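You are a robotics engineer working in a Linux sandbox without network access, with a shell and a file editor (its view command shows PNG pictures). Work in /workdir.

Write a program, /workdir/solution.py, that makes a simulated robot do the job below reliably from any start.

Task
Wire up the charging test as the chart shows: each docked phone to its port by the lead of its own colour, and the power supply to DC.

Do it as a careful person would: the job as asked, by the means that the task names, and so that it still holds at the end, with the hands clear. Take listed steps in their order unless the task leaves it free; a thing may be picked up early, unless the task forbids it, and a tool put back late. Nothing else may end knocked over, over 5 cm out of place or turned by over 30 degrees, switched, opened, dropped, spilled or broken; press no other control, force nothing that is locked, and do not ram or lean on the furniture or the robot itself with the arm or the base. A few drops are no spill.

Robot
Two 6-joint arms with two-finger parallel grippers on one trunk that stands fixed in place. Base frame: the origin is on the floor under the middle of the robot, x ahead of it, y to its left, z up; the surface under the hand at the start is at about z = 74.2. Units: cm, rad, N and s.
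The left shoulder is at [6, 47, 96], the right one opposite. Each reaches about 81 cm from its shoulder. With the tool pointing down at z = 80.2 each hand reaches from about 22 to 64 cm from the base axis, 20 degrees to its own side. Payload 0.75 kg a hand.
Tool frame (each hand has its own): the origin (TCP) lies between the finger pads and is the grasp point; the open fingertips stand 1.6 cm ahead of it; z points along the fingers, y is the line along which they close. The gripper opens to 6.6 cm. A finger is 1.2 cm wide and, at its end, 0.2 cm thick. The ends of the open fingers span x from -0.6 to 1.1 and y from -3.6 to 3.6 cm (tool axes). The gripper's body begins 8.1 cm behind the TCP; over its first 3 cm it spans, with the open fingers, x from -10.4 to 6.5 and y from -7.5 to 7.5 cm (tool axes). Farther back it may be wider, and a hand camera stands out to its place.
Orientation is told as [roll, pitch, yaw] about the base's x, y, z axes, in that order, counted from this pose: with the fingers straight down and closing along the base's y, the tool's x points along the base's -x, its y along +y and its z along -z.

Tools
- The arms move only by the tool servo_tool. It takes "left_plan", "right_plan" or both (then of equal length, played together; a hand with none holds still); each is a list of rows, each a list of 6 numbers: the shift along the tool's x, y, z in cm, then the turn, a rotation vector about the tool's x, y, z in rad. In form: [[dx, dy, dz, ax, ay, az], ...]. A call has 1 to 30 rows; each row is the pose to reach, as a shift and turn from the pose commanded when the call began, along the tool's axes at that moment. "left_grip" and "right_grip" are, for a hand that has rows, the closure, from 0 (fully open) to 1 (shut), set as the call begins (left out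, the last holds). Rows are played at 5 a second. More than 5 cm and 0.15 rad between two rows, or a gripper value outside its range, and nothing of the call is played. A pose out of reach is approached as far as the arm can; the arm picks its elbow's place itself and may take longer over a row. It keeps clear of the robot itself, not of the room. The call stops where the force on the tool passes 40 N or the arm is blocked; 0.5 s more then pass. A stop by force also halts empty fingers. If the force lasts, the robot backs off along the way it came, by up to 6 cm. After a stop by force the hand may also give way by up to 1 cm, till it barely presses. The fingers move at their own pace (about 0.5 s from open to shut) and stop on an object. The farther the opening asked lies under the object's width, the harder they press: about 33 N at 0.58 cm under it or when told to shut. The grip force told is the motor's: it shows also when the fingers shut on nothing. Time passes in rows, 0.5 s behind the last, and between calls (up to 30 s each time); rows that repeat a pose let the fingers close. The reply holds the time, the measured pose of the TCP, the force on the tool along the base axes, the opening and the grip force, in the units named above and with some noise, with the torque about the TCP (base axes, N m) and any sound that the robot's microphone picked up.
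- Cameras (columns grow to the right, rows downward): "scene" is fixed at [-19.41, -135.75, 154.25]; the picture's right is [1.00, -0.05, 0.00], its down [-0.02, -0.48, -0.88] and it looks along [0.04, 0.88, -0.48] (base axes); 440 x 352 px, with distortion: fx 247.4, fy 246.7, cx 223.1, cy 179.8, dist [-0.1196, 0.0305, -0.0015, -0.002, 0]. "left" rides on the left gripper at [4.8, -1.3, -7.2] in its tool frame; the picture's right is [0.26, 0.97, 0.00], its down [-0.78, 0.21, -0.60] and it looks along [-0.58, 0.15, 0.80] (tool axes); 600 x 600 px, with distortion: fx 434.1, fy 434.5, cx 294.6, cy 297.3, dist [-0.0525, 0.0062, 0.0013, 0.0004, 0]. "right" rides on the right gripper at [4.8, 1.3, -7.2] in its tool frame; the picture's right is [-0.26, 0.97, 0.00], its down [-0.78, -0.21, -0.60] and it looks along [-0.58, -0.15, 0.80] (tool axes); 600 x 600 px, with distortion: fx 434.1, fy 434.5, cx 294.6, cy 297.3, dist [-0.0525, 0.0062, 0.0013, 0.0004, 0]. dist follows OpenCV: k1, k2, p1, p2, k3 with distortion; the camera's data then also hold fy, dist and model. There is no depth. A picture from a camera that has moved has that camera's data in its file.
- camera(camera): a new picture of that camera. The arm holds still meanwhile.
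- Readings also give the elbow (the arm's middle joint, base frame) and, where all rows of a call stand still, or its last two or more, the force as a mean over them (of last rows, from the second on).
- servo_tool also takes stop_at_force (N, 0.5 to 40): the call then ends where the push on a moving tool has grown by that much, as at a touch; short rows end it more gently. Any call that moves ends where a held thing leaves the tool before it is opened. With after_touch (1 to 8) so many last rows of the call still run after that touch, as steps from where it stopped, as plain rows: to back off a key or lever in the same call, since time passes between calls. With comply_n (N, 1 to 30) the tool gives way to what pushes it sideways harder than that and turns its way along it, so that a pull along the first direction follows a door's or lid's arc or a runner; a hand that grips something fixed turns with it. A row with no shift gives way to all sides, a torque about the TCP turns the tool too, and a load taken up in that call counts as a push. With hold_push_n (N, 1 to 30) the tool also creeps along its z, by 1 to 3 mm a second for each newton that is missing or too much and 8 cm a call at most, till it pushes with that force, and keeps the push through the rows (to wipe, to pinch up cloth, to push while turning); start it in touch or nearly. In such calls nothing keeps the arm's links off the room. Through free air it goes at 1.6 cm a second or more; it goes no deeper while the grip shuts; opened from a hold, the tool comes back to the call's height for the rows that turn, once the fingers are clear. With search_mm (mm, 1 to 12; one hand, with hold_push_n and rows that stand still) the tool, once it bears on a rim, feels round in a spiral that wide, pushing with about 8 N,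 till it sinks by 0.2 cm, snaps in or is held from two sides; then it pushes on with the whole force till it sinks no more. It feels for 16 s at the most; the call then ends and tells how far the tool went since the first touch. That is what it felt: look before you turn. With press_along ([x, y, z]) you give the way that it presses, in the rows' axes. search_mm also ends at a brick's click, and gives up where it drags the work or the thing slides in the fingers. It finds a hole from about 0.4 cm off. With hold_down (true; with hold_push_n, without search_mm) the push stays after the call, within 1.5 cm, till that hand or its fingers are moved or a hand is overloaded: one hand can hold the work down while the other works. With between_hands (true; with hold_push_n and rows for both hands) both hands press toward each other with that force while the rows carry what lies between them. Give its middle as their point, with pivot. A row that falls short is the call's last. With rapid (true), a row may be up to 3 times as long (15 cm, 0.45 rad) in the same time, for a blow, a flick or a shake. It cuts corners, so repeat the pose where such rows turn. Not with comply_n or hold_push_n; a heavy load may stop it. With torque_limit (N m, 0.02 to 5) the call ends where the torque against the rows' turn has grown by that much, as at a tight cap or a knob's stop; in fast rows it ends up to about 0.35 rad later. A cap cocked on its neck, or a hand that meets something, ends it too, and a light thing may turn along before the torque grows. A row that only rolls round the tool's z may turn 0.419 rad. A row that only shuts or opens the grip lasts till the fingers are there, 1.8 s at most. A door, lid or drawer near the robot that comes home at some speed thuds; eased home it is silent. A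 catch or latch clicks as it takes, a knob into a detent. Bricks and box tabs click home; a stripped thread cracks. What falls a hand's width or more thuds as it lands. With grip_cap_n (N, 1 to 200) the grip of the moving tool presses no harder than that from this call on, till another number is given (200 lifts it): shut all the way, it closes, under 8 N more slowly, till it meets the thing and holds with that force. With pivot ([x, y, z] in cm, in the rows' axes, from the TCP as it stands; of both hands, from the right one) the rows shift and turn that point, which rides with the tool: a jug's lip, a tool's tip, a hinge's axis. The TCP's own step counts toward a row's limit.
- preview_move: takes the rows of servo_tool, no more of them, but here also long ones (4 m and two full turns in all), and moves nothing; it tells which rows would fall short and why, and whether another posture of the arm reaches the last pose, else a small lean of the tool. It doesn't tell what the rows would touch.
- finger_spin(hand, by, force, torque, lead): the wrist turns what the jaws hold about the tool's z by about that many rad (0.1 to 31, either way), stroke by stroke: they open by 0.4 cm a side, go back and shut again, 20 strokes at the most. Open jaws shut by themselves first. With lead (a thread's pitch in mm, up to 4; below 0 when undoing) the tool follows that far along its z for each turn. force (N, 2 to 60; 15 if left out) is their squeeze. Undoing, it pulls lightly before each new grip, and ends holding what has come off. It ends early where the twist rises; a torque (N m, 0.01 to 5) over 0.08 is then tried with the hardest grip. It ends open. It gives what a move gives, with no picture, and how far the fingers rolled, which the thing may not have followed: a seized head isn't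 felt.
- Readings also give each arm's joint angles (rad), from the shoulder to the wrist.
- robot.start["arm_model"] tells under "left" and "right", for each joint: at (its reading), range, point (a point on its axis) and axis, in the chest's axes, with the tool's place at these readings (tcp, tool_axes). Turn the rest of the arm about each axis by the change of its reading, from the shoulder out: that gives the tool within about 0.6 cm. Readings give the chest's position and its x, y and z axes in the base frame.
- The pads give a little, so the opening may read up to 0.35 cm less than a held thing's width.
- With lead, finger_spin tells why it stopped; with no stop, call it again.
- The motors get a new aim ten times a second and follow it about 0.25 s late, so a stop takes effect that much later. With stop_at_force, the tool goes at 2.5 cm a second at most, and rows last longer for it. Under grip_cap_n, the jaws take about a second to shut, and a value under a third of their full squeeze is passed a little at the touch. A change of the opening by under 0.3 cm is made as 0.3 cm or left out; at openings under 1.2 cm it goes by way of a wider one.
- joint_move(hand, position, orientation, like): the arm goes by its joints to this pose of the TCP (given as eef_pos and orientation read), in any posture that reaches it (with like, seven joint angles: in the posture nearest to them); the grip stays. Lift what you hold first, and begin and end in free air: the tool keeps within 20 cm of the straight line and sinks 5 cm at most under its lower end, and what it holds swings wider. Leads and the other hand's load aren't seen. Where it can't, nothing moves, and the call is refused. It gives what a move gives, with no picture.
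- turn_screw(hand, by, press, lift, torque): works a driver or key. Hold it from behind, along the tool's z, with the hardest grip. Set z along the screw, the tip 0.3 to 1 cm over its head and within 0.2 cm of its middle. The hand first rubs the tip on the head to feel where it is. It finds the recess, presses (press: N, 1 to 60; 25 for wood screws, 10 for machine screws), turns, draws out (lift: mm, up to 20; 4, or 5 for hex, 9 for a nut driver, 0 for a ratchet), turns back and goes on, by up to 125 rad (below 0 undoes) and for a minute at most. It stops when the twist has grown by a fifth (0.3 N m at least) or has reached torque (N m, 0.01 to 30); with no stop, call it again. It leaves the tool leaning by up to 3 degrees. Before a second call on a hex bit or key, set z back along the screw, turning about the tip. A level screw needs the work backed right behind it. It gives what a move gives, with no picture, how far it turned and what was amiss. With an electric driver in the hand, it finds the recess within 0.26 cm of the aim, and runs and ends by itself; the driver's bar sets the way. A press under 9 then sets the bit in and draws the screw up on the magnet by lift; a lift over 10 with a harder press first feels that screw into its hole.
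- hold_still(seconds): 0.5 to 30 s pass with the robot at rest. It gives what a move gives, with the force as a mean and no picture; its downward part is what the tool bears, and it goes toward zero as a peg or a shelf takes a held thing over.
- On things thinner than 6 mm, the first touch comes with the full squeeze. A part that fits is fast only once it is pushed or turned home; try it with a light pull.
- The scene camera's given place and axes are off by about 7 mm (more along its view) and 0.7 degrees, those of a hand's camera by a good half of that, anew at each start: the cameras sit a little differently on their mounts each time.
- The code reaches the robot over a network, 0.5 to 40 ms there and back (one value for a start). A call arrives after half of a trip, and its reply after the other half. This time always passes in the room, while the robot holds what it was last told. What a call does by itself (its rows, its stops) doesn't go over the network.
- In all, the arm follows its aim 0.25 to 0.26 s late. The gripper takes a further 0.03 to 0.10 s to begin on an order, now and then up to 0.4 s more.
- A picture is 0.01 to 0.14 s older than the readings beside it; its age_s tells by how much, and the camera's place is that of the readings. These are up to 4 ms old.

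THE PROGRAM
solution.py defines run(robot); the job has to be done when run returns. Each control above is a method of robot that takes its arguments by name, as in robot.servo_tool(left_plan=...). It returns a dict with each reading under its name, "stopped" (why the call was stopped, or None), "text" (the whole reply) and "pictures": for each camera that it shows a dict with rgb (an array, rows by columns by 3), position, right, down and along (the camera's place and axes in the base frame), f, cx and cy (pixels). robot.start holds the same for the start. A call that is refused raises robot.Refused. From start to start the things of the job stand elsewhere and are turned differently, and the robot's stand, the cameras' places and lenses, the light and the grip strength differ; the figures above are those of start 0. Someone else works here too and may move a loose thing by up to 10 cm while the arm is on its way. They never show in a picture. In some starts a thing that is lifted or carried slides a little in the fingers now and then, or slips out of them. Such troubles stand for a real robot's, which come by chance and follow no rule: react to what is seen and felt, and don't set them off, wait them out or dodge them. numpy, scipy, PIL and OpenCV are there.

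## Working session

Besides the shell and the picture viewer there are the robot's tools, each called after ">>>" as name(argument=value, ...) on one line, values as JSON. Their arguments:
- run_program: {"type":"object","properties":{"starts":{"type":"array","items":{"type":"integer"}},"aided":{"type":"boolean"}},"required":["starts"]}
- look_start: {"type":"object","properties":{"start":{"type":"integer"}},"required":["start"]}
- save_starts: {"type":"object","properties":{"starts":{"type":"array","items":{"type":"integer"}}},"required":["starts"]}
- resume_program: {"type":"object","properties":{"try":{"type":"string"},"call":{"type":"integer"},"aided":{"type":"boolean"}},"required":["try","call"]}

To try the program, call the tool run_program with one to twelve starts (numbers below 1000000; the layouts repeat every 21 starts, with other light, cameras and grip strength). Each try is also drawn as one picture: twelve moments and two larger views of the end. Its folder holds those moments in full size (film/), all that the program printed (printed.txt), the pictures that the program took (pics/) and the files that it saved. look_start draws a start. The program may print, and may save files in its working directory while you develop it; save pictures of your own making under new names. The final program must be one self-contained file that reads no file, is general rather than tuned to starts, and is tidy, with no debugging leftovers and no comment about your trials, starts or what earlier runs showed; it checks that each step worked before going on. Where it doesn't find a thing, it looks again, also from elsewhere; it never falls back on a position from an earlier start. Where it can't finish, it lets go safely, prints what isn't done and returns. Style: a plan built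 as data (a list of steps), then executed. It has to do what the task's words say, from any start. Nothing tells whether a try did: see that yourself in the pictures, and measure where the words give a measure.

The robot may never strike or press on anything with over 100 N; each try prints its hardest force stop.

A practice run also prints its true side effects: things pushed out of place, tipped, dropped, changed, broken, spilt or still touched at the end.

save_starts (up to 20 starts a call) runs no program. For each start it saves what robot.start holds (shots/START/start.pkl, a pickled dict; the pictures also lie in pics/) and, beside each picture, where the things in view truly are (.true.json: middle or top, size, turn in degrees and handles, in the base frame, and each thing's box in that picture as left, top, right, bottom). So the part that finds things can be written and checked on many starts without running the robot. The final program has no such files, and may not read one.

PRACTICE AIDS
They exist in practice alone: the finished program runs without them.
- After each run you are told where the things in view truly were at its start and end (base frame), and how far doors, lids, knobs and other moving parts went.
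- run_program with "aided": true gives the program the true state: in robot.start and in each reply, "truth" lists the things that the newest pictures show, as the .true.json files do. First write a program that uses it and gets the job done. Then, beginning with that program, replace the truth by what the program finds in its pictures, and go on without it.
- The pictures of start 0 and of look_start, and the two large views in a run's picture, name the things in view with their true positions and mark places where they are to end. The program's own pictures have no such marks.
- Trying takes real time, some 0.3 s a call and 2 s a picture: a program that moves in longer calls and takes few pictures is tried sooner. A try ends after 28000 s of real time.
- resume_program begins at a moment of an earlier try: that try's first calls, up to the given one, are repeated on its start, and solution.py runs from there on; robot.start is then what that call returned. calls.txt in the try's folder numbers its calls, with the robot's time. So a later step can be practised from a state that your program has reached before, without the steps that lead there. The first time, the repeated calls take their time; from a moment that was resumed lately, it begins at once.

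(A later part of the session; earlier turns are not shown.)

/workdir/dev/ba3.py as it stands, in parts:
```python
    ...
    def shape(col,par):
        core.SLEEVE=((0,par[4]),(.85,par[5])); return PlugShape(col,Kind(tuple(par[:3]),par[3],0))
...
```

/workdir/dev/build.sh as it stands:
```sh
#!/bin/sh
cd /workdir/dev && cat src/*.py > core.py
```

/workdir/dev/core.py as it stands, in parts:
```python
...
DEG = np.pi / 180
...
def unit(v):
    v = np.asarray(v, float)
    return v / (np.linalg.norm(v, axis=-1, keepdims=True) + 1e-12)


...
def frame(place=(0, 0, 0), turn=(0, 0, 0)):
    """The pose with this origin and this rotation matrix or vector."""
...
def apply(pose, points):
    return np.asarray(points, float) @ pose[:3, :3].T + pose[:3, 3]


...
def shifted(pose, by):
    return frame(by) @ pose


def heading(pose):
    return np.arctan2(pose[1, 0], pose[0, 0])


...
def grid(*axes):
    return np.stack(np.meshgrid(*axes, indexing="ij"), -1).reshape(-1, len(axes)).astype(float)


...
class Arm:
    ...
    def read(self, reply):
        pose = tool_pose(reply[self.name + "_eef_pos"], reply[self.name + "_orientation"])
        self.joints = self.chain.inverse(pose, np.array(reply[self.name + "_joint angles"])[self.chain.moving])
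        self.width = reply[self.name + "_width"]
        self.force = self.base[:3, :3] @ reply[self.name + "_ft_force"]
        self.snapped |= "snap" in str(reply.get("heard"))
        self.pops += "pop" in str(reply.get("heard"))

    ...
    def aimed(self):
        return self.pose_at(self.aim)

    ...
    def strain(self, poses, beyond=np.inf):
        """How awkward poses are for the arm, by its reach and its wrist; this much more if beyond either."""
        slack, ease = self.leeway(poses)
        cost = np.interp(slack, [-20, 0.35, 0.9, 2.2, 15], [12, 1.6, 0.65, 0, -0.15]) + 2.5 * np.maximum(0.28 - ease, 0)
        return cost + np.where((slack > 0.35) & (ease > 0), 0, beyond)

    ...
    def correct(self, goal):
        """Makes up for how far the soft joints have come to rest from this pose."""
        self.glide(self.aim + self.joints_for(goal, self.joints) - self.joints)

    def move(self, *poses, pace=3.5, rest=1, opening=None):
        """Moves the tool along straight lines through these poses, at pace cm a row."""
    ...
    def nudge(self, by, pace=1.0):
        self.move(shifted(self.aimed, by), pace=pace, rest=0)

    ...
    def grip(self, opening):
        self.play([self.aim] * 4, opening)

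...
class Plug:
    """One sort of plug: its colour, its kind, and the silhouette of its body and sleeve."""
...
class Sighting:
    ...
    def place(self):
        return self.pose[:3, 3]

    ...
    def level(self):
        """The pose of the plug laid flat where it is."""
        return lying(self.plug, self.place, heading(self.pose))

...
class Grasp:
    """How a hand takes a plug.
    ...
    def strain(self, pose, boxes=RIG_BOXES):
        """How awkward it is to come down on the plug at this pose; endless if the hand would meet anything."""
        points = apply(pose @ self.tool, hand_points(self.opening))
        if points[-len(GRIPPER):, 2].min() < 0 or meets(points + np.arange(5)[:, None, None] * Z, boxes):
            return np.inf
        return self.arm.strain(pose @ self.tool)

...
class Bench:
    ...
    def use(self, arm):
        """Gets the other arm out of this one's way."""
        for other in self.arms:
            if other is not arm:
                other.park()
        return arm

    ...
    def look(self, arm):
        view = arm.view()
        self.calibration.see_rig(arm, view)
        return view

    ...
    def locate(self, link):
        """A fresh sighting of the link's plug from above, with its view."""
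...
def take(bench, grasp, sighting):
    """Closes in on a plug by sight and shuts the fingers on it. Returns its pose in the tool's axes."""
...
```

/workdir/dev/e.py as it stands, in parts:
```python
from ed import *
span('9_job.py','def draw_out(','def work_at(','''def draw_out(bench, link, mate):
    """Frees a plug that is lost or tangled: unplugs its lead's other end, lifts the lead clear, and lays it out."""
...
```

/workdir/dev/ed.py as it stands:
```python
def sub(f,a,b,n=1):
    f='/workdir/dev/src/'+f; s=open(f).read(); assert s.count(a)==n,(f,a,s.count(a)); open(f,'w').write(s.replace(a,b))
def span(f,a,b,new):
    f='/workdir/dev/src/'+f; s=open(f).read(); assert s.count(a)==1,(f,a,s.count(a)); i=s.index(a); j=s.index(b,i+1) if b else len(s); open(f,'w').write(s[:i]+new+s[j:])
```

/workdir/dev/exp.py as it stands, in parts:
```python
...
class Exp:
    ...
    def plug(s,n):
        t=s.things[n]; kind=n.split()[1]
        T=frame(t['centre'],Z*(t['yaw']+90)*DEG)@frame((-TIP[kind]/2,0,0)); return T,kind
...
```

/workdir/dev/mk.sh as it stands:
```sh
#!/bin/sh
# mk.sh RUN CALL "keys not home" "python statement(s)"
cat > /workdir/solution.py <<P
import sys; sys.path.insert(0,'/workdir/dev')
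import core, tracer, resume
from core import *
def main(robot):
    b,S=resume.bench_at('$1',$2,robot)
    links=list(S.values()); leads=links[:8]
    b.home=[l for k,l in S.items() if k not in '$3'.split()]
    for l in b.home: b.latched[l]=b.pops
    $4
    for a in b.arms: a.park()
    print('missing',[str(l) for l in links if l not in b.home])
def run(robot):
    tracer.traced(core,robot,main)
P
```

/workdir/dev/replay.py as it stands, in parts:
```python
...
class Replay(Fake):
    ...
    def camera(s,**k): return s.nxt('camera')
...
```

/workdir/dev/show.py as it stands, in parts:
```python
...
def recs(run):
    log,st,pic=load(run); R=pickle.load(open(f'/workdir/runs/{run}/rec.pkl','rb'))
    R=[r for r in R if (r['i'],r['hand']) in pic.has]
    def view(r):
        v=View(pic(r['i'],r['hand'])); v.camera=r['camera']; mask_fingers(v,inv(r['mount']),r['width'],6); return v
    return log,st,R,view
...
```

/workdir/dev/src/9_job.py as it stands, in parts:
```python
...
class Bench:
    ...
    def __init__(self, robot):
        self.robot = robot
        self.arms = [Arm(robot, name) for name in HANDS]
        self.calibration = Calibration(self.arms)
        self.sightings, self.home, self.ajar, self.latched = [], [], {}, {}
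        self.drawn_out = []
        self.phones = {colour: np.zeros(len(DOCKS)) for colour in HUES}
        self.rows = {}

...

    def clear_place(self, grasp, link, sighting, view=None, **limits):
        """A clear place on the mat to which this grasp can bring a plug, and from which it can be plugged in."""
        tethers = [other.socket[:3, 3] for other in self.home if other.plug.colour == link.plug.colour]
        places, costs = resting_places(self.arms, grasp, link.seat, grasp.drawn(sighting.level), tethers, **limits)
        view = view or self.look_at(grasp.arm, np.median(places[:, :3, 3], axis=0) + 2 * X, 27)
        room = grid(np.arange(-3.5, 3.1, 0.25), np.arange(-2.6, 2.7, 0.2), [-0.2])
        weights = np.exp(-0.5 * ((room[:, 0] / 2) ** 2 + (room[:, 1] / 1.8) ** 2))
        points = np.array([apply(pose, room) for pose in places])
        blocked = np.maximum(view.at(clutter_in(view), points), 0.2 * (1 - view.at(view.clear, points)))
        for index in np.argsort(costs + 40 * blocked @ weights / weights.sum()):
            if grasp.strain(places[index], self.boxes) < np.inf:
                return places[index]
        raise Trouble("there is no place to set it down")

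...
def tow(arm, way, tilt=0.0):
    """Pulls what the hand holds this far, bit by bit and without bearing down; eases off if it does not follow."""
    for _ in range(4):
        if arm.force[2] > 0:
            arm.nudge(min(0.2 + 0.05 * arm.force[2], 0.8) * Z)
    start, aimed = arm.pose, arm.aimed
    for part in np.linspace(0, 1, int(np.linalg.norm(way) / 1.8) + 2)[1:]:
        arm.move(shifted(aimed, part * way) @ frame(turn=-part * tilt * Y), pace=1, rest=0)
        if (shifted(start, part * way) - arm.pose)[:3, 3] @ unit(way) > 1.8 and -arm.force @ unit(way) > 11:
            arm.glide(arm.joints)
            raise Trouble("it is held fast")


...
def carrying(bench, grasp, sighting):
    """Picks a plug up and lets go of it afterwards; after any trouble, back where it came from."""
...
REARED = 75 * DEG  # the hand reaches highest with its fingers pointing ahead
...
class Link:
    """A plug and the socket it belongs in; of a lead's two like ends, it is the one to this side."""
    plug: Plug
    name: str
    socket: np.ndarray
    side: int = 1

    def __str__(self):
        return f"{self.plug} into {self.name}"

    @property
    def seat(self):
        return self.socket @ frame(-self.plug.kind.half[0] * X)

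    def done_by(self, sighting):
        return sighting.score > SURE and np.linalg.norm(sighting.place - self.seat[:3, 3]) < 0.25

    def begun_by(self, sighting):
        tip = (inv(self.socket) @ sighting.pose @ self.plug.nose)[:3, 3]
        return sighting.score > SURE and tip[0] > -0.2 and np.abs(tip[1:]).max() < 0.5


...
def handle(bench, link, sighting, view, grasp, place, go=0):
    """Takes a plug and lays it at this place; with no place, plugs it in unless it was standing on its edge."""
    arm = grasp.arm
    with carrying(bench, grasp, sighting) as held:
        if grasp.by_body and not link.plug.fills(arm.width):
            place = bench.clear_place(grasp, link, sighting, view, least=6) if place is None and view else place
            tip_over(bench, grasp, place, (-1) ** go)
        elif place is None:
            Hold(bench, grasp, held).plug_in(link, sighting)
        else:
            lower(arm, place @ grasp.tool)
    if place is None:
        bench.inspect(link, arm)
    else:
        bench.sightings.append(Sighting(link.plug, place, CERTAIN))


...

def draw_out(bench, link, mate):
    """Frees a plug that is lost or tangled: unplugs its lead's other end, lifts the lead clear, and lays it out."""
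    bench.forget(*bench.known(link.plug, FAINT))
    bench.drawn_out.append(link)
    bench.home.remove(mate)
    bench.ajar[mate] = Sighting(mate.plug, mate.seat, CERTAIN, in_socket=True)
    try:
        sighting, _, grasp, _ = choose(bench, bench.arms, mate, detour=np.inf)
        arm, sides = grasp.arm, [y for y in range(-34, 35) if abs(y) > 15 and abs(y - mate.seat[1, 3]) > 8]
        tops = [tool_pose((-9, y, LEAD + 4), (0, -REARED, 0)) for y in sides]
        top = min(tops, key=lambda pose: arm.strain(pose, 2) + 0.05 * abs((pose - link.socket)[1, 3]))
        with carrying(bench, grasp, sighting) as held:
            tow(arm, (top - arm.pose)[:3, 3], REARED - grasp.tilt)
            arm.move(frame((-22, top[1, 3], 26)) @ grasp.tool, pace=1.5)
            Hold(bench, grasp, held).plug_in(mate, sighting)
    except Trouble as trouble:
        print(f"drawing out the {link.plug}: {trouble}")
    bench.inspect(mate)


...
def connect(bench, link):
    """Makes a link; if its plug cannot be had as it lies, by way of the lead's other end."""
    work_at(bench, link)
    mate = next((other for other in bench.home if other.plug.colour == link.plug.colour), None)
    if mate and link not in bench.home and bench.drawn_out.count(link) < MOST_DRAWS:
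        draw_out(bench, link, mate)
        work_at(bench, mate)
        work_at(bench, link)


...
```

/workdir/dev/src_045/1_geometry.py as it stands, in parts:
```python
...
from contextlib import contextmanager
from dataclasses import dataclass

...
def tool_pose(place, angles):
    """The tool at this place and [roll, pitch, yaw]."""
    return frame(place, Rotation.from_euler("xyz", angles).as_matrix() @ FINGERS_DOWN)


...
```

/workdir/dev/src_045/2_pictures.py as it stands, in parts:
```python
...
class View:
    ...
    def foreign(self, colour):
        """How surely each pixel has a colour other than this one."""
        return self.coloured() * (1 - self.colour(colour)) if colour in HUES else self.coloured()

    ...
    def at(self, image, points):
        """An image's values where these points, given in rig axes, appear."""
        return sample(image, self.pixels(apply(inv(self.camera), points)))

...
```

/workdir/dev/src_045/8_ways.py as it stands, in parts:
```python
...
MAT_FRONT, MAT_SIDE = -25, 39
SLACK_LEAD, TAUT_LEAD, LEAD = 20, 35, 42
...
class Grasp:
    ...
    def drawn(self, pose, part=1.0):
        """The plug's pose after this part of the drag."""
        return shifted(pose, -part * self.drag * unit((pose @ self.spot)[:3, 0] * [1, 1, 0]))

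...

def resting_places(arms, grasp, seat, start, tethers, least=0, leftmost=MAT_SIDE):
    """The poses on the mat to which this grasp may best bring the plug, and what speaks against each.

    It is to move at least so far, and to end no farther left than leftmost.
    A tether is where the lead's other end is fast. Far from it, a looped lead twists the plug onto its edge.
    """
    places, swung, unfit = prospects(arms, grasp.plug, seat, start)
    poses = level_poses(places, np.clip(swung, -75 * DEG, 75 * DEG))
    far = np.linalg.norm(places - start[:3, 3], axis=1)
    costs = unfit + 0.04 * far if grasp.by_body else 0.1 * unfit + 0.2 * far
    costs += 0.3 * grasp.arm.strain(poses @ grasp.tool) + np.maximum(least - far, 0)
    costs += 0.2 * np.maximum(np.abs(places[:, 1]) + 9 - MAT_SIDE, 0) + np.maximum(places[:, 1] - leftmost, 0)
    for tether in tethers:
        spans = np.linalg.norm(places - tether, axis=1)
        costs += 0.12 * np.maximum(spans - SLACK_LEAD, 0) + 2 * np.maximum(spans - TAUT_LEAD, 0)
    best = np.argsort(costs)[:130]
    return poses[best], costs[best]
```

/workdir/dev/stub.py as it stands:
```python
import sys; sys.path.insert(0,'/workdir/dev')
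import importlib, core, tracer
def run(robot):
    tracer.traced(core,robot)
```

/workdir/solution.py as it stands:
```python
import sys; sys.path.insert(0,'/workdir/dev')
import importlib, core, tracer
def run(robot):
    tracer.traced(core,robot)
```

View /workdir/dev/z.png

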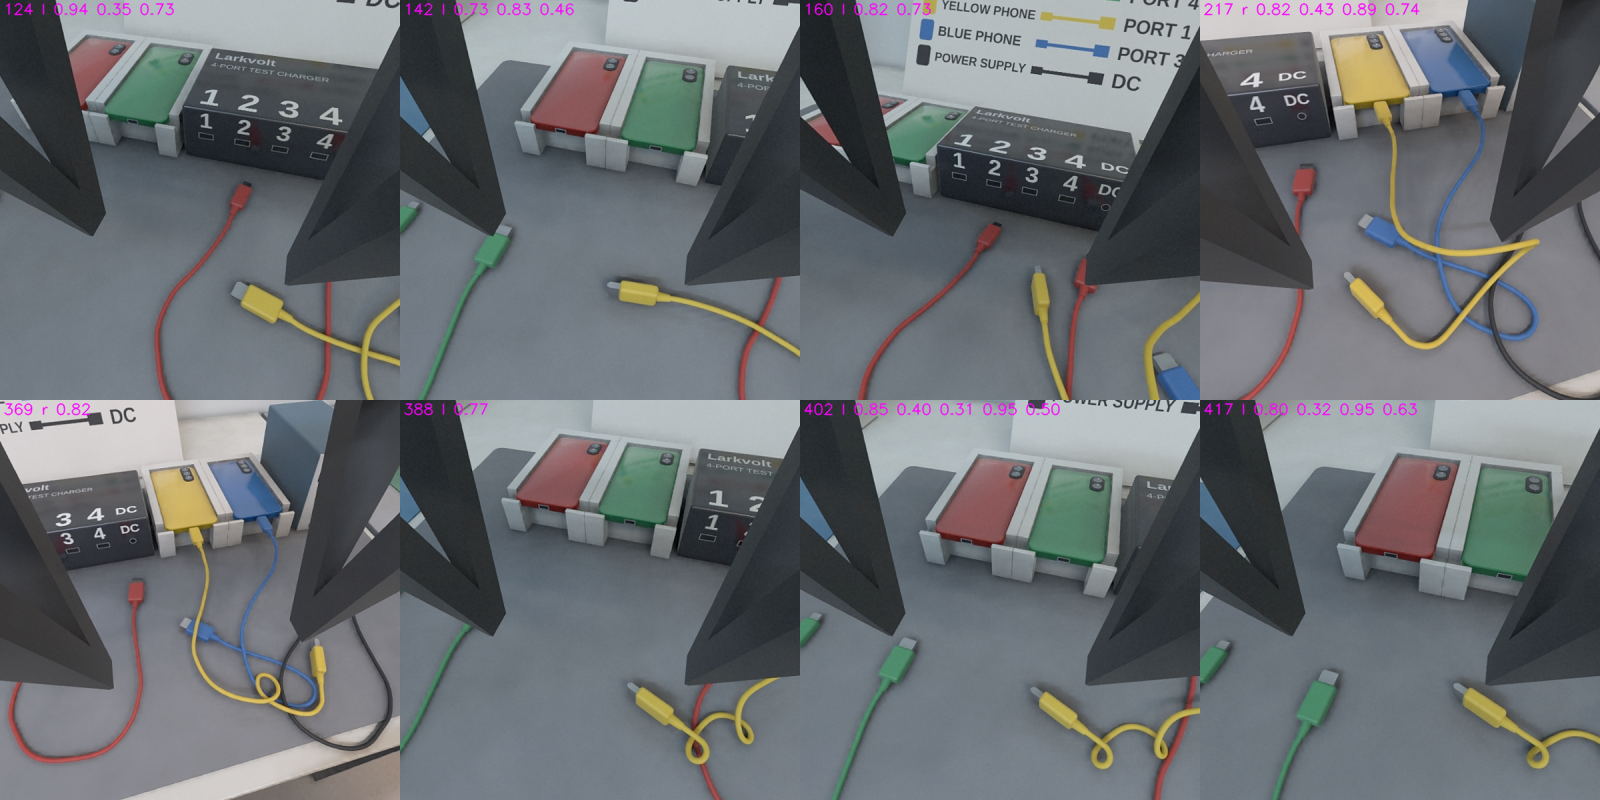

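```bash
cd /workdir/dev; cat > x1.py <<'E'
import core
from core import *
def exp(b,link,way,mode,armi):
    sighting,view=b.locate(link)
    core.print('BEFORE roll %.0f'%(sighting.roll*57.3),sighting.place.round(1),round(heading(sighting.pose)*57.3))
    if abs(sighting.roll)<.5: return True
    arm=b.use(b.arms[armi]); plug=link.plug
    for roll,tilt in itertools.product((.7,.6,.5,.4,.2),(10,0,20,30,-10)):
        grasp=Grasp(arm,plug,tilt*DEG,frame(0.6*X),plug.kind.half[1],0.7)
        goal=shifted(sighting.level,roll*Z)@frame(turn=way*roll*X)
        if max(grasp.strain(goal,b.boxes),grasp.strain(sighting.level))<np.inf: break
    core.print('try',way,mode,roll,tilt)
    core.take(b,grasp,sighting)
    arm.move(goal@grasp.tool,pace=1); arm.correct(goal@grasp.tool)
    b.look(arm)
    arm.grip(arm.width+1.0)
    b.look(arm)
    side=-way*sighting.level[:3,1]
    if mode=='wipe':
        arm.nudge(1.6*side,pace=0.5); b.look(arm)
    arm.move(arm.aimed@frame(-4*Z),pace=1); b.look(arm)
def series(b,link,armi):
    for way,mode in ((1,'back'),(-1,'back'),(1,'wipe'),(-1,'wipe'),(1,'wipe')):
        if exp(b,link,way,mode,armi): break
E
sh mk.sh 046_start84 217 "rs rw gs gw yw bw DC ly" "import x1; b.sightings.append(Sighting(S['yw'].plug,lying(S['yw'].plug,(-17.8,-9.9),.55),CERTAIN)); x1.series(b,S['yw'],1)"
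```

```text
(no output)
```

>>> resume_program(try="046_start84", call=217)

```text
start 84: the program ran to its end; ended at 489 s after 106 calls; force stops 0; side effects: none; picture: runs/047_start84/film.png
truly, at the start (base frame, cm): red lead middle [38.0, -4.5, 74.4]; red wide plug middle [47.2, -12.2, 74.6], turned -108.0 degrees; green lead middle [35.2, 26.4, 74.4]; green wide plug middle [45.4, 20.0, 74.6], turned -100.0 degrees; yellow lead middle [31.2, 4.6, 74.3]; yellow slim plug middle [43.2, 5.4, 74.6], turned -109.0 degrees; yellow wide plug middle [40.0, -3.4, 74.7], turned -107.0 degrees; blue lead middle [28.0, -13.7, 74.3]; blue slim plug middle [38.3, -7.6, 74.6], turned -83.0 degrees; black lead middle [35.1, -27.1, 74.4]; black round plug middle [46.5, -30.9, 74.7], turned -131.0 degrees; black round plug middle [40.7, -37.7, 74.7], turned -131.0 degrees; docked phone middle [57.6, -30.8, 77.6], turned -97.0 degrees; docked phone middle [58.7, -21.9, 77.6], turned -97.0 degrees; docked phone middle [62.3, 6.9, 77.6], turned -97.0 degrees; docked phone middle [63.4, 15.8, 77.6], turned -97.0 degrees
truly, at the end (base frame, cm): red lead middle [38.0, -4.5, 74.4]; green lead middle [35.2, 26.4, 74.4]; green wide plug middle [45.4, 20.0, 74.6], turned -100.0 degrees; yellow lead middle [38.1, -22.8, 77.1]; blue lead middle [36.3, -23.2, 75.2]; black lead middle [30.2, -27.5, 74.5]; black round plug middle [39.7, -31.8, 74.7], turned -131.0 degrees; black round plug middle [38.6, -36.1, 74.7], turned -125.0 degrees; short parts rest middle [49.6, 43.7, 74.8], turned -97.0 degrees; phone battery middle [52.8, 40.7, 75.7], turned -97.0 degrees; freshly glued phone middle [40.8, -67.5, 76.1], turned -97.0 degrees; docked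 phone middle [57.6, -30.8, 77.6], turned -97.0 degrees; docked phone middle [58.7, -21.9, 77.6], turned -97.0 degrees; lilac back glass middle [50.7, -68.8, 75.7], turned -97.0 degrees; ribbed wooden rest middle [50.7, -68.8, 74.9], turned -97.0 degrees; stripped phone frame middle [57.9, 65.4, 76.6], turned -97.0 degrees
21 BEFORE roll -88 [-17.8  -9.9   0.9] 32
21 try 1 back 0.7 10
37 BEFORE roll -87 [-17.7 -10.9   0.9] 59
37 try -1 back 0.7 10
53 BEFORE roll -88 [-17.7 -10.9   0.9] 63
53 try 1 wipe 0.7 10
71 BEFORE roll -87 [-17.1 -11.8   0.9] 57
71 try -1 wipe 0.7 10
89 BEFORE roll -87 [-17.  -11.5   0.9] 69
89 try 1 wipe 0.7 10
missing ['red slim plug into the red phone', 'red wide plug into port 2', 'green slim plug into the green phone', 'green wide plug into port 4', 'yellow wide plug into port 1', 'blue wide plug into port 3', 'black round plug into port DC', 'black round plug into the supply']
```

```bash
cd /workdir/dev; RAW=1 python3 show.py 047_start84 6 270 30-35 46-51 62-69 80-87
```

```text
[31, 33, 35, 47, 49, 51, 63, 65, 67, 69, 81, 83, 85, 87]
```

View /workdir/dev/z.png

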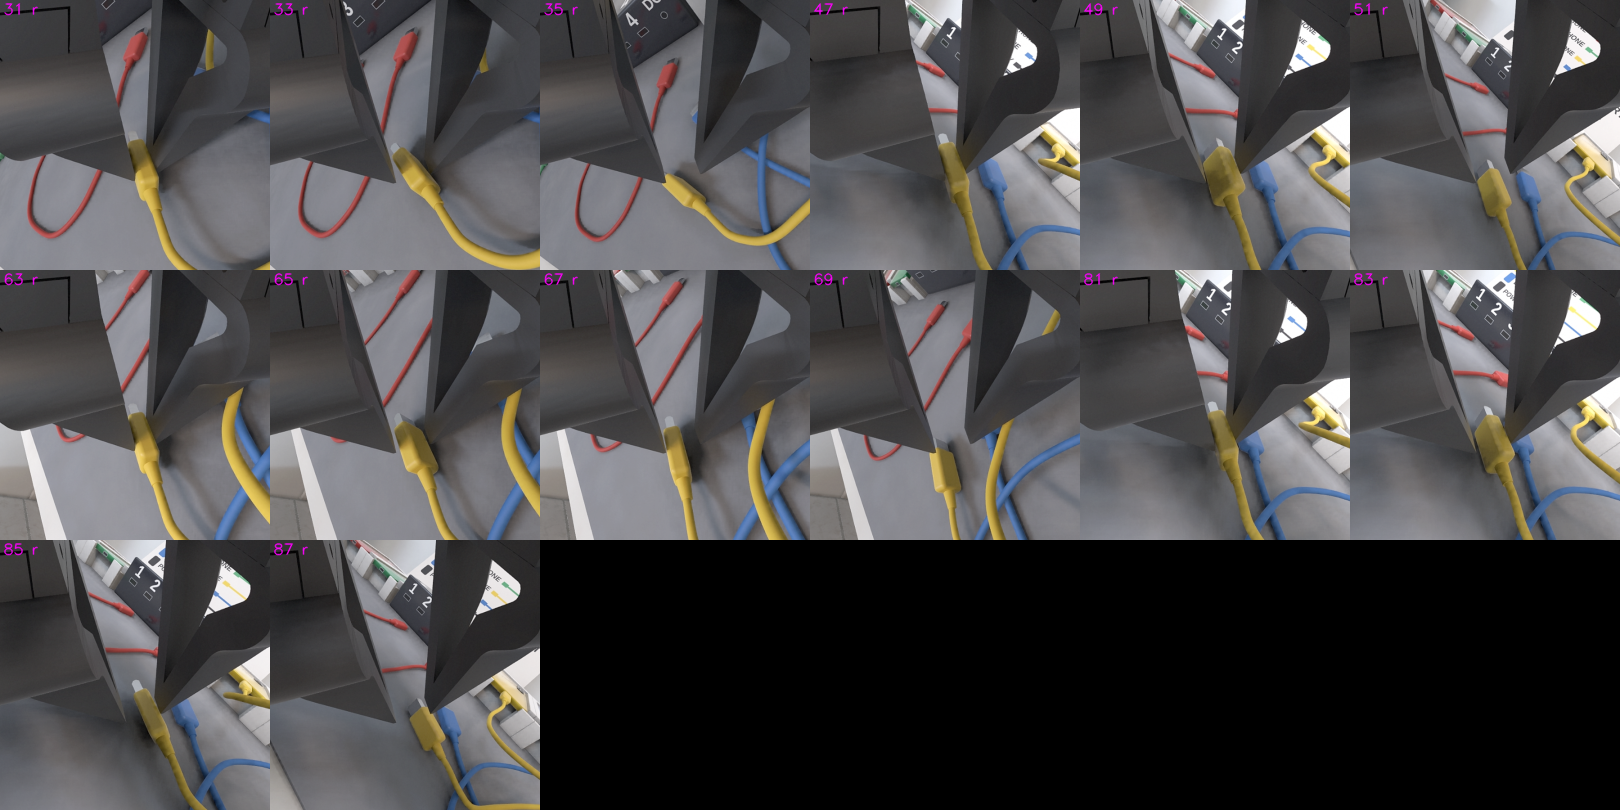

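```bash
cd /workdir/dev; cat > e1.py <<'E'
from ed import *
sub('8_ways.py','''def resting_places(arms, grasp, seat, start, tethers, least=0, leftmost=MAT_SIDE):''','''def resting_places(arms, grasp, seat, start, tethers, shunned, leftmost):''')
sub('8_ways.py','''    It is to move at least so far, and to end no farther left than leftmost.''','''    It is to end away from the shunned places, and no farther left than leftmost.''')
sub('8_ways.py','''+ np.maximum(least - far, 0)
''','''
    costs += sum(np.maximum(6 - np.linalg.norm(places - place, axis=1), 0) for place in shunned)
''')
sub('8_ways.py','''grasp.tool) 
''','''grasp.tool)
''')
sub('9_job.py','''sighting, view=None, **limits):''','''sighting, view=None, leftmost=MAT_SIDE):''')
sub('9_job.py','''        places, costs = resting_places(self.arms, grasp, link.seat, grasp.drawn(sighting.level), tethers, **limits)
''','''        start = grasp.drawn(sighting.level)
        places, costs = resting_places(self.arms, grasp, link.seat, start, tethers, link.on_edge_at, leftmost)
''')
sub('9_job.py','''        self.drawn_out = []
''','')
sub('9_job.py','''    side: int = 1

''','''    side: int = 1
    drawn_out: int = 0
    on_edge_at: list = field(default_factory=list)

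''')
sub('1_geometry.py','import dataclass','import dataclass, field')
sub('9_job.py','''            place = bench.clear_place(grasp, link, sighting, view, least=6) if''','''            link.on_edge_at.append(sighting.place)
            place = bench.clear_place(grasp, link, sighting, view) if''')
sub('9_job.py','''    bench.drawn_out.append(link)
''','''    link.drawn_out += 1
    link.on_edge_at.clear()
''')
sub('9_job.py','''bench.drawn_out.count(link) <''','''link.drawn_out <''')
span('9_job.py','''        arm, sides = grasp.arm''','''        with carrying(bench, grasp, sighting) as held:
            tow(''','''        arm, top = grasp.arm, hoisting_pose(bench, grasp.arm, link, mate)
''')
sub('9_job.py','''def draw_out(bench''','''def hoisting_pose(bench, arm, link, mate):
    """Where to hold a lead up by its mate, so that the link's plug hangs near its socket but off the other leads."""
    poses = [tool_pose((-9, y, LEAD + 4), (0, -REARED, 0)) for y in range(-34, 35) if abs(y - mate.seat[1, 3]) > 8]

    def cost(pose):
        crowd = sum(abs((pose - other.socket)[1, 3]) < 8 for other in bench.home)
        return arm.strain(pose, 2) + 0.05 * abs((pose - link.socket)[1, 3]) + 0.4 * crowd

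    return min(poses, key=cost)


def draw_out(bench''')
E
cat ed.py; python3 e1.py; sh build.sh; grep -n -A32 '^def hoisting' src/9_job.py; sh mk.sh 046_start84 289 "rs rw gs gw yw bw DC ly" "core.draw_out(b,S['yw'],S['ys']); core.connect(b,S['yw'])"
```

```text
def sub(f,a,b,n=1):
    f='/workdir/dev/src/'+f; s=open(f).read(); assert s.count(a)==n,(f,a,s.count(a)); open(f,'w').write(s.replace(a,b))
def span(f,a,b,new):
    f='/workdir/dev/src/'+f; s=open(f).read(); assert s.count(a)==1,(f,a,s.count(a)); i=s.index(a); j=s.index(b,i+1) if b else len(s); open(f,'w').write(s[:i]+new+s[j:])
559:def hoisting_pose(bench, arm, link, mate):
560-    """Where to hold a lead up by its mate, so that the link's plug hangs near its socket but off the other leads."""
561-    poses = [tool_pose((-9, y, LEAD + 4), (0, -REARED, 0)) for y in range(-34, 35) if abs(y - mate.seat[1, 3]) > 8]
562-
563-    def cost(pose):
564-        crowd = sum(abs((pose - other.socket)[1, 3]) < 8 for other in bench.home)
565-        return arm.strain(pose, 2) + 0.05 * abs((pose - link.socket)[1, 3]) + 0.4 * crowd
566-
567-    return min(poses, key=cost)
568-
569-
570-def draw_out(bench, link, mate):
571-    """Frees a plug that is lost or tangled: unplugs its lead's other end, lifts the lead clear, and lays it out."""
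572-    bench.forget(*bench.known(link.plug, FAINT))
573-    link.drawn_out += 1
574-    link.on_edge_at.clear()
575-    bench.home.remove(mate)
576-    bench.ajar[mate] = Sighting(mate.plug, mate.seat, CERTAIN, in_socket=True)
577-    try:
578-        sighting, _, grasp, _ = choose(bench, bench.arms, mate, detour=np.inf)
579-        arm, top = grasp.arm, hoisting_pose(bench, grasp.arm, link, mate)
580-        with carrying(bench, grasp, sighting) as held:
581-            tow(arm, (top - arm.pose)[:3, 3], REARED - grasp.tilt)
582-            arm.move(frame((-22, top[1, 3], 26)) @ grasp.tool, pace=1.5)
583-            Hold(bench, grasp, held).plug_in(mate, sighting)
584-    except Trouble as trouble:
585-        print(f"drawing out the {link.plug}: {trouble}")
586-    bench.inspect(mate)
587-
588-
589-def work_at(bench, link):
590-    """Has goes at a link until its plug is seen to be home, or too many in a row have failed."""
591-    failed = []
```

>>> resume_program(try="046_start84", call=289)

```text
start 84: the program ran to its end; ended at 628 s after 135 calls; force stops 0; side effects: none; picture: runs/048_start84/film.png
truly, at the start (base frame, cm): red lead middle [38.0, -4.5, 74.4]; red wide plug middle [47.2, -12.2, 74.6], turned -108.0 degrees; green lead middle [35.2, 26.4, 74.4]; green wide plug middle [45.4, 20.0, 74.6], turned -100.0 degrees; yellow lead middle [31.2, 4.6, 74.3]; yellow slim plug middle [43.2, 5.4, 74.6], turned -109.0 degrees; yellow wide plug middle [40.0, -3.4, 74.7], turned -107.0 degrees; blue lead middle [28.0, -13.7, 74.3]; blue slim plug middle [38.3, -7.6, 74.6], turned -83.0 degrees; black lead middle [35.1, -27.1, 74.4]; black round plug middle [46.5, -30.9, 74.7], turned -131.0 degrees; black round plug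 middle [40.7, -37.7, 74.7], turned -131.0 degrees; docked phone middle [57.6, -30.8, 77.6], turned -97.0 degrees; docked phone middle [58.7, -21.9, 77.6], turned -97.0 degrees; docked phone middle [62.3, 6.9, 77.6], turned -97.0 degrees; docked phone middle [63.4, 15.8, 77.6], turned -97.0 degrees
truly, at the end (base frame, cm): red lead middle [38.0, -4.5, 74.4]; red slim plug middle [49.9, -3.6, 74.6], turned -108.0 degrees; green lead middle [35.2, 26.4, 74.4]; yellow lead middle [45.1, -8.1, 78.6]; yellow wide plug middle [53.4, 0.5, 77.4], turned -98.0 degrees; blue lead middle [36.3, -23.1, 75.2]; black lead middle [30.4, -26.8, 74.6]; black round plug middle [39.7, -31.5, 74.7], turned -139.0 degrees; black round plug middle [38.9, -34.5, 74.7], turned -121.0 degrees; short parts rest middle [49.6, 43.7, 74.8], turned -97.0 degrees; phone battery middle [52.8, 40.7, 75.7], turned -97.0 degrees; freshly glued phone middle [40.8, -67.5, 76.1], turned -97.0 degrees; docked phone middle [57.6, -30.8, 77.6], turned -97.0 degrees; docked phone middle [58.7, -21.9, 77.6], turned -97.0 degrees; lilac back glass middle [50.7, -68.8, 75.7], turned -97.0 degrees; ribbed wooden rest middle [50.7, -68.8, 74.9], turned -97.0 degrees
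missing ['red slim plug into the red phone', 'red wide plug into port 2', 'green slim plug into the green phone', 'green wide plug into port 4', 'blue wide plug into port 3', 'black round plug into port DC', 'black round plug into the supply']
```

```bash
cd /workdir/dev; sh sm.sh 048 | cut -c1-600
```

```text
## 048_start84 134 calls
19 yel.slim: <DRAW> [r30 -1,-14,0] <pop@36> <U27> P19
88 yel.wide: [l30 -17,-6,-20] P15
final yels0.06 yelw0.10
```

```bash
cd /workdir/dev; RAW=1 python3 show.py 046_start91 5 330 285-303; cp z.png z1.png; RAW=1 python3 show.py 046_start99 5 330 306-327; python3 -c "
import cv2,numpy as np
a,b=cv2.imread('z1.png'),cv2.imread('z.png'); w=max(a.shape[1],b.shape[1])
cv2.imwrite('z.png',np.vstack([np.pad(i,((0,0),(0,w-i.shape[1]),(0,0))) for i in (a,b)]))"; sh sm.sh 046_start91 | cut -c1-200;  sh sm.sh 046_start99 | cut -c1-200
```

```text
[286, 288, 300, 302]
[307, 309, 311, 324, 326]
## 046_start91 584 calls
18 bla.roun: [r30 -7,-23,-19]>-9,-35,-53
34 bla.roun: [r36 -4,-15,-14]>-9,-28,-60
52 red.slim: [l30 -12,8,28] P17
88 blu.slim: [l30 -5,3,-9]>-9,-16,-64 [r22 -9,-16,-65] P19
142 red.wide: [l22 -9,-1,-44] P15
177 blu.wide: [l30 -5,-9,28] P21
215 gre.wide: [l30 -14,16,9] P15
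248 yel.slim: [l36 -9,22,30] P15
282 yel.wide: [l30 g drag4 -5,11,47] <pop@301> P17
326 gre.slim: [l30 -15,23,78] P21 ?gre.w0.24@375
378 red.slim: !!383:no hand can get at it
383 red.wide: <DRAW> [l30 -1,4,0] <pop@396> <U19> P15
448 red.slim: [l30 g -11,8,13] P15 ?gre.w0.25@493 ?gre.w0.23@495
498 bla.roun: [r36 -9,-28,-63] P17+2
533 bla.roun: [r30 -9,-35,-57] P17 ?gre.w0.25@577 ?gre.w0.23@579
final reds0.05 blus0.03 redw0.07 bluw0.17 grew0.23 yels0.07 yelw0.09 gres0.05 blar0.12
## 046_start99 643 calls
18 bla.roun: [r30 -19,-25,-29]>-16,-35,-46
34 bla.roun: [r30 -15,-17,-29]>-14,-28,-52
50 blu.wide: [r22 -8,-20,12]>-13,4,70 [r41 -13,4,73] P15 ?blu.w0.24@101
101 blu.slim: [r30 -10,-11,-16] P15 ?blu.s0.29@135 ?blu.s0.29@137 ?blu.s0.28@139 [r30 -1,-23,-6] <pop@152> <U19> P15
178 yel.slim: [l30 -6,21,8]>-15,-8,-75 [r22 -15,-8,-85] P19
233 red.slim: [l30 -7,4,36] P15
269 yel.wide: [l30 -3,9,26] P15
305 red.wide: [l30 drag4 -8,-5,-46] <pop@322> P21-5
351 gre.wide: [l3 -12,25,-32]>-18,-4,-75 [r17 -18,-4,-79]>-14,-14,-75 [r30 -14,-14,-86] P17
420 gre.slim: [l30 -9,25,72] P15
469 yel.slim: [r0 cord-2 -3,-9,-84]>-10,-9,-78 [r12 g -9,-11,-82] P17
538 bla.roun: [r10 -13,-29,-142]>-9,-33,105 [r30 -9,-33,-106] P19
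592 bla.roun: [r22 -15,-31,-113] P25
final bluw0.15 blus0.15 yels0.02 reds0.03 yelw0.05 redw0.07 grew0.05 gres0.03 blar0.02
```

View /workdir/dev/z.png

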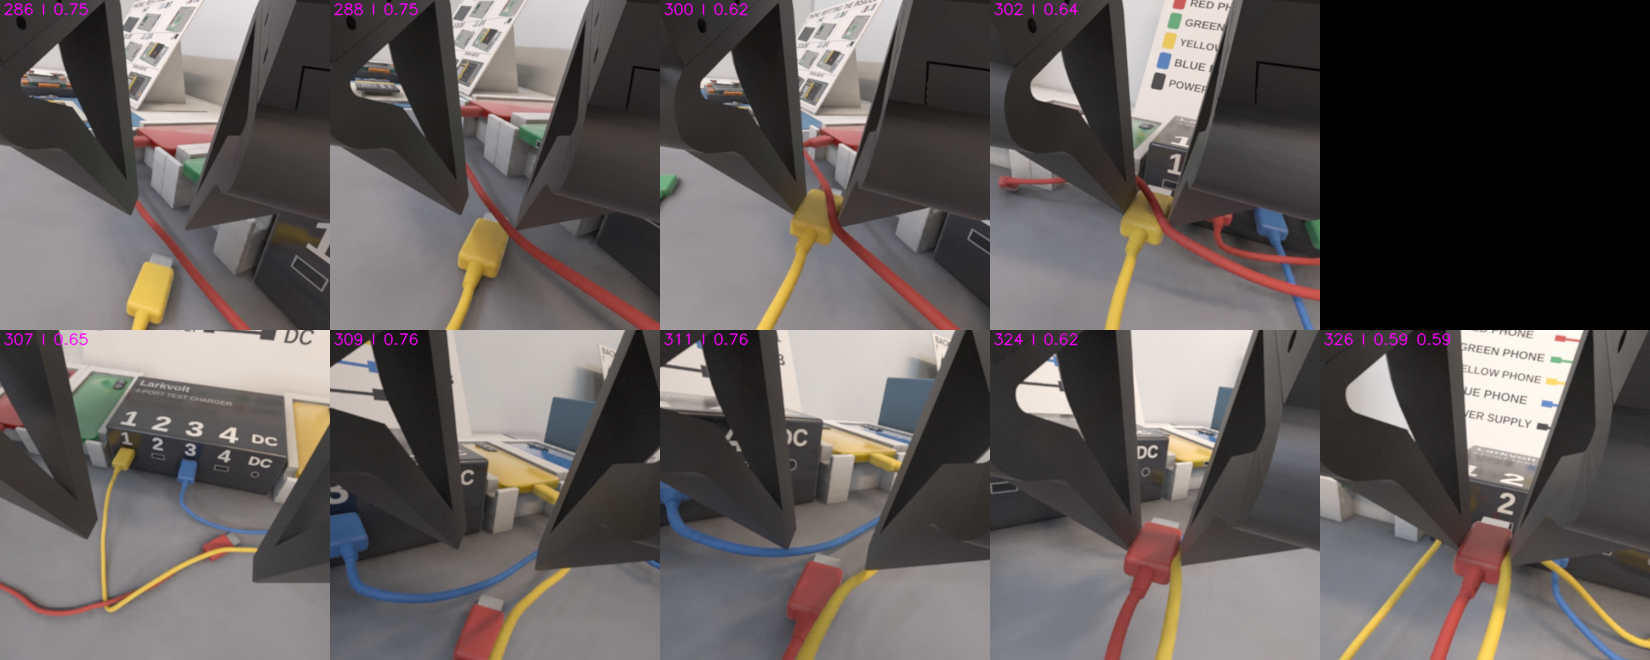

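```bash
cd /workdir/dev; cat > e1.py <<'E'
from ed import *
sub('9_job.py','''@ unit(way) > 1.8 and -arm.force @ unit(way) > 11:''','''@ unit(way) > 2 or -arm.force @ unit(way) > 12.5:''')
E
python3 e1.py; sh build.sh; grep -n -B1 -A12 'def foreign\|def at(\|def coloured\|def without_foreign' src/2_pictures.py | head -70; cat > t51.py <<'E'
from show import *
import re
rows=[]
for d in sorted(glob.glob('/workdir/runs/'+sys.argv[1])):
    run=d.split('/')[-1]
    try: L=open(d+'/out.txt').read().split('\n'); log,st,R,view=recs(run)
    except Exception: continue
    for n,l in enumerate(L):
        w=l.split()
        if len(w)>1 and w[1]=='gripped' and L[n+1].split()[1:2]==['fit']:
            i=int(L[n+1].split()[0]); r=[r for r in R if r['i']==i]
            if not r: continue
            r=r[0]; c,k,g,p,sup=max(r['fits'],key=lambda f:f[4]); plug=Plug(c,k); v=view(r)
            pts=apply(v.camera@p,grid(np.linspace(-1.2,1.2,13),np.linspace(-1,1,9)*plug.kind.half[1],[0.2]))
            f=v.at(v.foreign(c),pts).mean()
            rest=[]
            for m in L[n+1:]:
                if ' pick ' in m or '==' in m: break
                rest.append(m)
            rows.append((f,run,i,c,k,round(sup,2),any('pop' in m for m in rest)))
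print(len(rows))
for r in sorted(rows,reverse=True):
    if r[0]>.03 or r[-1]: print('%.2f'%r[0],*r[1:])
E
timeout 560 python3 t51.py '0[34][12467]*'
```

```text
54-
55:    def coloured(self):
56-        return ramp(np.linalg.norm(self.chroma, axis=2), 0.15, 0.35)
57-
58:    def foreign(self, colour):
59-        """How surely each pixel has a colour other than this one."""
60-        return self.coloured() * (1 - self.colour(colour)) if colour in HUES else self.coloured()
61-
62:    def without_foreign(self, colour):
63-        """This view, with what has other colours counted as hidden."""
64-        view = copy.copy(self)
65-        solid = cv2.erode(np.uint8(self.foreign(colour) > 0.5), np.ones((3, 3)))
66-        view.clear = self.clear * (1 - cv2.dilate(solid, np.ones((7, 7))))
67-        return view
68-
69-    def with_light(self, light):
70-        view = copy.copy(self)
71-        view.light, view._slopes = light, {}
72-        return view
73-
74-    def pixels(self, points):
--
76-
77:    def at(self, image, points):
78-        """An image's values where these points, given in rig axes, appear."""
79-        return sample(image, self.pixels(apply(inv(self.camera), points)))
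80-
81-    def rays(self, pixels):
82-        flat = (pixels - self.centre) / self.focal
83-        return np.concatenate([flat, np.ones_like(flat[..., :1])], -1)
84-
85-    def slopes(self, blur, key="light"):
86-        """First and second derivatives of the brightness or of one colour."""
87-        if (blur, key) not in self._slopes:
88-            if key in HUES:
89-                image = self.chroma @ np.float32([np.cos(HUES[key]), np.sin(HUES[key])])
591
0.27 034_start49 295 yellow wide 0.6 False
0.26 046_start85 191 green wide 0.54 False
0.22 032_start25 256 yellow wide 0.63 False
0.21 031_start1 172 green wide 0.54 False
0.19 046_start95 173 green wide 0.66 False
0.19 032_start32 173 green wide 0.69 False
0.19 046_start93 304 green wide 0.68 False
0.18 032_start30 301 green wide 0.69 False
0.18 034_start43 179 green wide 0.69 False
0.18 034_start49 224 green wide 0.48 False
0.18 034_start44 294 green slim 0.7 False
0.18 037_start74 172 green wide 0.68 False
0.18 034_start60 264 green wide 0.68 False
0.18 032_start27 352 green wide 0.71 False
0.18 046_start91 226 green wide 0.5 False
0.17 042_start70 153 green slim 0.67 False
0.17 037_start79 268 green wide 0.68 False
0.17 046_start91 300 yellow wide 0.62 True
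0.17 032_start28 227 green wide 0.54 False
0.17 031_start16 242 green wide 0.66 False
0.17 046_start101 276 green wide 0.72 False
0.17 037_start70 64 red slim 0.44 False
0.17 032_start29 311 green wide 0.73 False
0.16 031_start20 319 green slim 0.7 False
0.16 031_start20 106 blue wide 0.73 False
0.16 037_start71 314 green wide 0.7 False
0.16 031_start2 301 green slim 0.69 False
0.16 037_start67 357 green wide 0.7 False
0.16 034_start59 281 green wide 0.72 False
0.16 042_start70 210 green wide 0.65 False
0.16 034_start40 286 green wide 0.71 False
0.16 046_start103 294 green wide 0.7 False
0.16 031_start0 445 green slim 0.68 False
0.15 032_start19 290 green wide 0.71 False
0.15 031_start2 29 blue slim 0.72 False
0.15 046_start100 239 green wide 0.67 False
0.15 046_start87 318 green slim 0.67 False
0.15 046_start98 340 green wide 0.68 False
0.15 034_start44 29 blue slim 0.71 False
0.15 031_start20 193 green wide 0.66 False
0.15 037_start65 298 green slim 0.7 False
0.15 034_start43 303 green slim 0.69 False
0.15 034_start58 231 green wide 0.6 False
0.15 046_start85 316 green slim 0.71 False
0.15 032_start28 299 yellow wide 0.64 True
0.15 037_start77 905 green wide 0.73 False
0.15 032_start21 314 green wide 0.71 False
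0.14 032_start24 321 green slim 0.66 False
0.14 032_start28 333 green slim 0.72 False
0.14 037_start71 349 green slim 0.71 False
0.14 034_start41 189 green wide 0.71 False
0.14 042_start70 66 green wide 0.64 False
0.14 032_start25 328 green wide 0.67 False
0.14 037_start63 374 green wide 0.72 False
0.14 031_start1 299 green slim 0.71 False
0.14 034_start49 329 green slim 0.7 False
0.14 034_start55 327 green slim 0.67 False
0.13 031_start13 358 green slim 0.67 False
0.13 032_start21 350 green slim 0.71 False
0.13 037_start70 359 green wide 0.66 False
0.13 044_start79 554 green wide 0.71 False
0.13 032_start29 348 green slim 0.69 False
0.13 032_start21 45 blue slim 0.72 False
0.13 046_start85 106 blue wide 0.67 False
0.13 031_start18 253 green wide 0.7 False
0.13 034_start55 221 green wide 0.71 False
0.13 034_start44 329 green wide 0.71 False
0.13 032_start30 336 green slim 0.69 False
0.13 037_start78 78 blue wide 0.73 False
0.13 034_start40 337 green slim 0.59 False
0.13 037_start67 100 blue wide 0.69 False
0.13 037_start65 29 blue slim 0.72 False
0.13 032_start19 46 blue slim 0.71 False
0.12 037_start68 309 green wide 0.72 False
0.12 034_start59 317 green slim 0.71 False
0.12 046_start101 311 green slim 0.7 False
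0.12 034_start57 404 green slim 0.69 False
0.12 037_start69 333 green wide 0.71 False
0.12 037_start78 427 green slim 0.7 False
0.12 034_start43 104 blue wide 0.65 False
0.12 037_start63 409 green slim 0.68 False
0.12 034_start59 30 blue slim 0.74 False
0.12 032_start31 210 green slim 0.7 False
0.12 046_start91 337 green slim 0.7 False
0.12 031_start13 253 green wide 0.71 False
0.12 046_start99 395 green wide 0.72 False
0.12 046_start93 342 green slim 0.71 False
0.11 034_start54 369 green slim 0.64 False
0.11 034_start57 369 green wide 0.71 False
0.11 032_start25 102 blue wide 0.68 False
0.11 046_start84 685 green slim 0.72 False
0.11 046_start99 77 blue wide 0.71 False
0.11 046_start99 432 green slim 0.69 False
0.11 032_start31 174 green wide 0.7 False
0.11 031_start16 420 blue wide 0.7 False
0.11 034_start57 77 blue wide 0.73 False
0.11 046_start103 347 green slim 0.63 False
0.11 046_start84 46 blue slim 0.72 False
0.11 031_start0 46 blue slim 0.72 False
0.11 034_start56 363 green wide 0.7 False
0.11 037_start78 391 green wide 0.72 False
0.11 037_start79 61 blue slim 0.7 False
0.10 032_start19 342 green slim 0.68 False
0.10 034_start58 63 blue slim 0.71 False
0.10 031_start16 61 blue slim 0.73 False
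0.10 032_start24 65 blue slim 0.73 False
0.10 032_start27 45 blue slim 0.72 False
0.10 034_start41 313 green slim 0.7 False
0.10 032_start25 293 green slim 0.68 False
0.10 031_start2 337 green wide 0.71 False
0.10 037_start65 333 green wide 0.7 False
0.09 046_start100 61 blue slim 0.72 False
0.09 037_start68 345 green slim 0.69 False
0.09 046_start101 29 blue slim 0.73 False
0.09 032_start29 170 blue wide 0.73 False
0.09 034_start58 404 blue wide 0.72 False
0.09 037_start75 572 green slim 0.61 False
0.09 034_start41 99 blue wide 0.73 False
0.09 046_start87 65 blue slim 0.73 False
0.09 037_start71 168 blue wide 0.73 False
0.09 037_start79 135 green slim 0.72 False
0.09 032_start26 323 green wide 0.71 False
0.09 046_start100 404 blue wide 0.73 False
0.08 037_start78 114 blue slim 0.68 False
0.08 037_start75 490 green slim 0.62 False
0.08 032_start26 360 green slim 0.66 False
0.08 037_start75 188 blue wide 0.74 False
0.08 037_start67 324 green slim 0.72 False
0.07 034_start56 47 blue slim 0.7 False
0.07 032_start25 142 blue slim 0.72 False
0.07 037_start68 95 blue wide 0.74 False
0.07 037_start69 51 blue slim 0.74 False
0.07 034_start40 43 blue slim 0.69 False
0.07 046_start99 112 blue slim 0.59 False
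0.06 031_start0 409 green wide 0.73 False
0.06 034_start54 170 blue wide 0.74 False
0.06 032_start33 427 green slim 0.58 False
0.06 032_start24 283 green wide 0.72 False
0.06 034_start57 111 blue slim 0.58 False
0.06 032_start33 292 green wide 0.74 False
0.06 034_start60 334 green slim 0.7 False
0.06 046_start96 188 blue wide 0.73 False
0.06 037_start63 45 blue slim 0.71 False
0.06 032_start33 172 blue wide 0.74 False
0.06 046_start87 283 green wide 0.73 False
0.06 037_start74 64 green slim 0.71 False
0.05 031_start18 322 green slim 0.7 False
0.05 031_start16 189 green slim 0.72 False
0.05 031_start1 101 blue wide 0.67 False
0.05 046_start95 64 green slim 0.71 False
0.05 032_start27 299 green slim 0.71 False
0.05 034_start58 175 green slim 0.65 False
0.05 046_start99 324 red wide 0.62 False
0.05 046_start84 650 green wide 0.73 False
0.05 037_start79 451 blue wide 0.71 False
0.05 046_start103 43 blue slim 0.72 False
0.05 034_start60 31 blue wide 0.72 False
0.05 032_start31 30 blue slim 0.72 False
0.05 046_start96 426 green slim 0.58 False
0.04 037_start75 410 green slim 0.58 False
0.04 037_start69 282 green slim 0.69 False
0.04 046_start103 206 blue wide 0.72 False
0.04 046_start96 306 green wide 0.71 False
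0.04 034_start54 265 green wide 0.72 False
0.04 032_start32 135 blue wide 0.69 False
0.04 046_start100 184 green slim 0.73 False
0.04 032_start31 315 blue wide 0.72 False
0.04 037_start70 248 blue slim 0.74 False
0.04 032_start32 67 green slim 0.71 False
0.04 046_start95 133 blue wide 0.69 False
0.03 032_start26 105 blue wide 0.74 False
0.03 032_start24 196 blue wide 0.74 False
0.03 034_start56 307 green slim 0.73 False
0.03 037_start77 852 green slim 0.73 False
0.03 037_start77 49 blue slim 0.74 False
0.02 031_start16 383 red slim 0.73 True
0.01 034_start58 367 red slim 0.73 True
```

```bash
cd /workdir/dev; sh build.sh; cp stub.py ../solution.py
```

```text
(no output)
```

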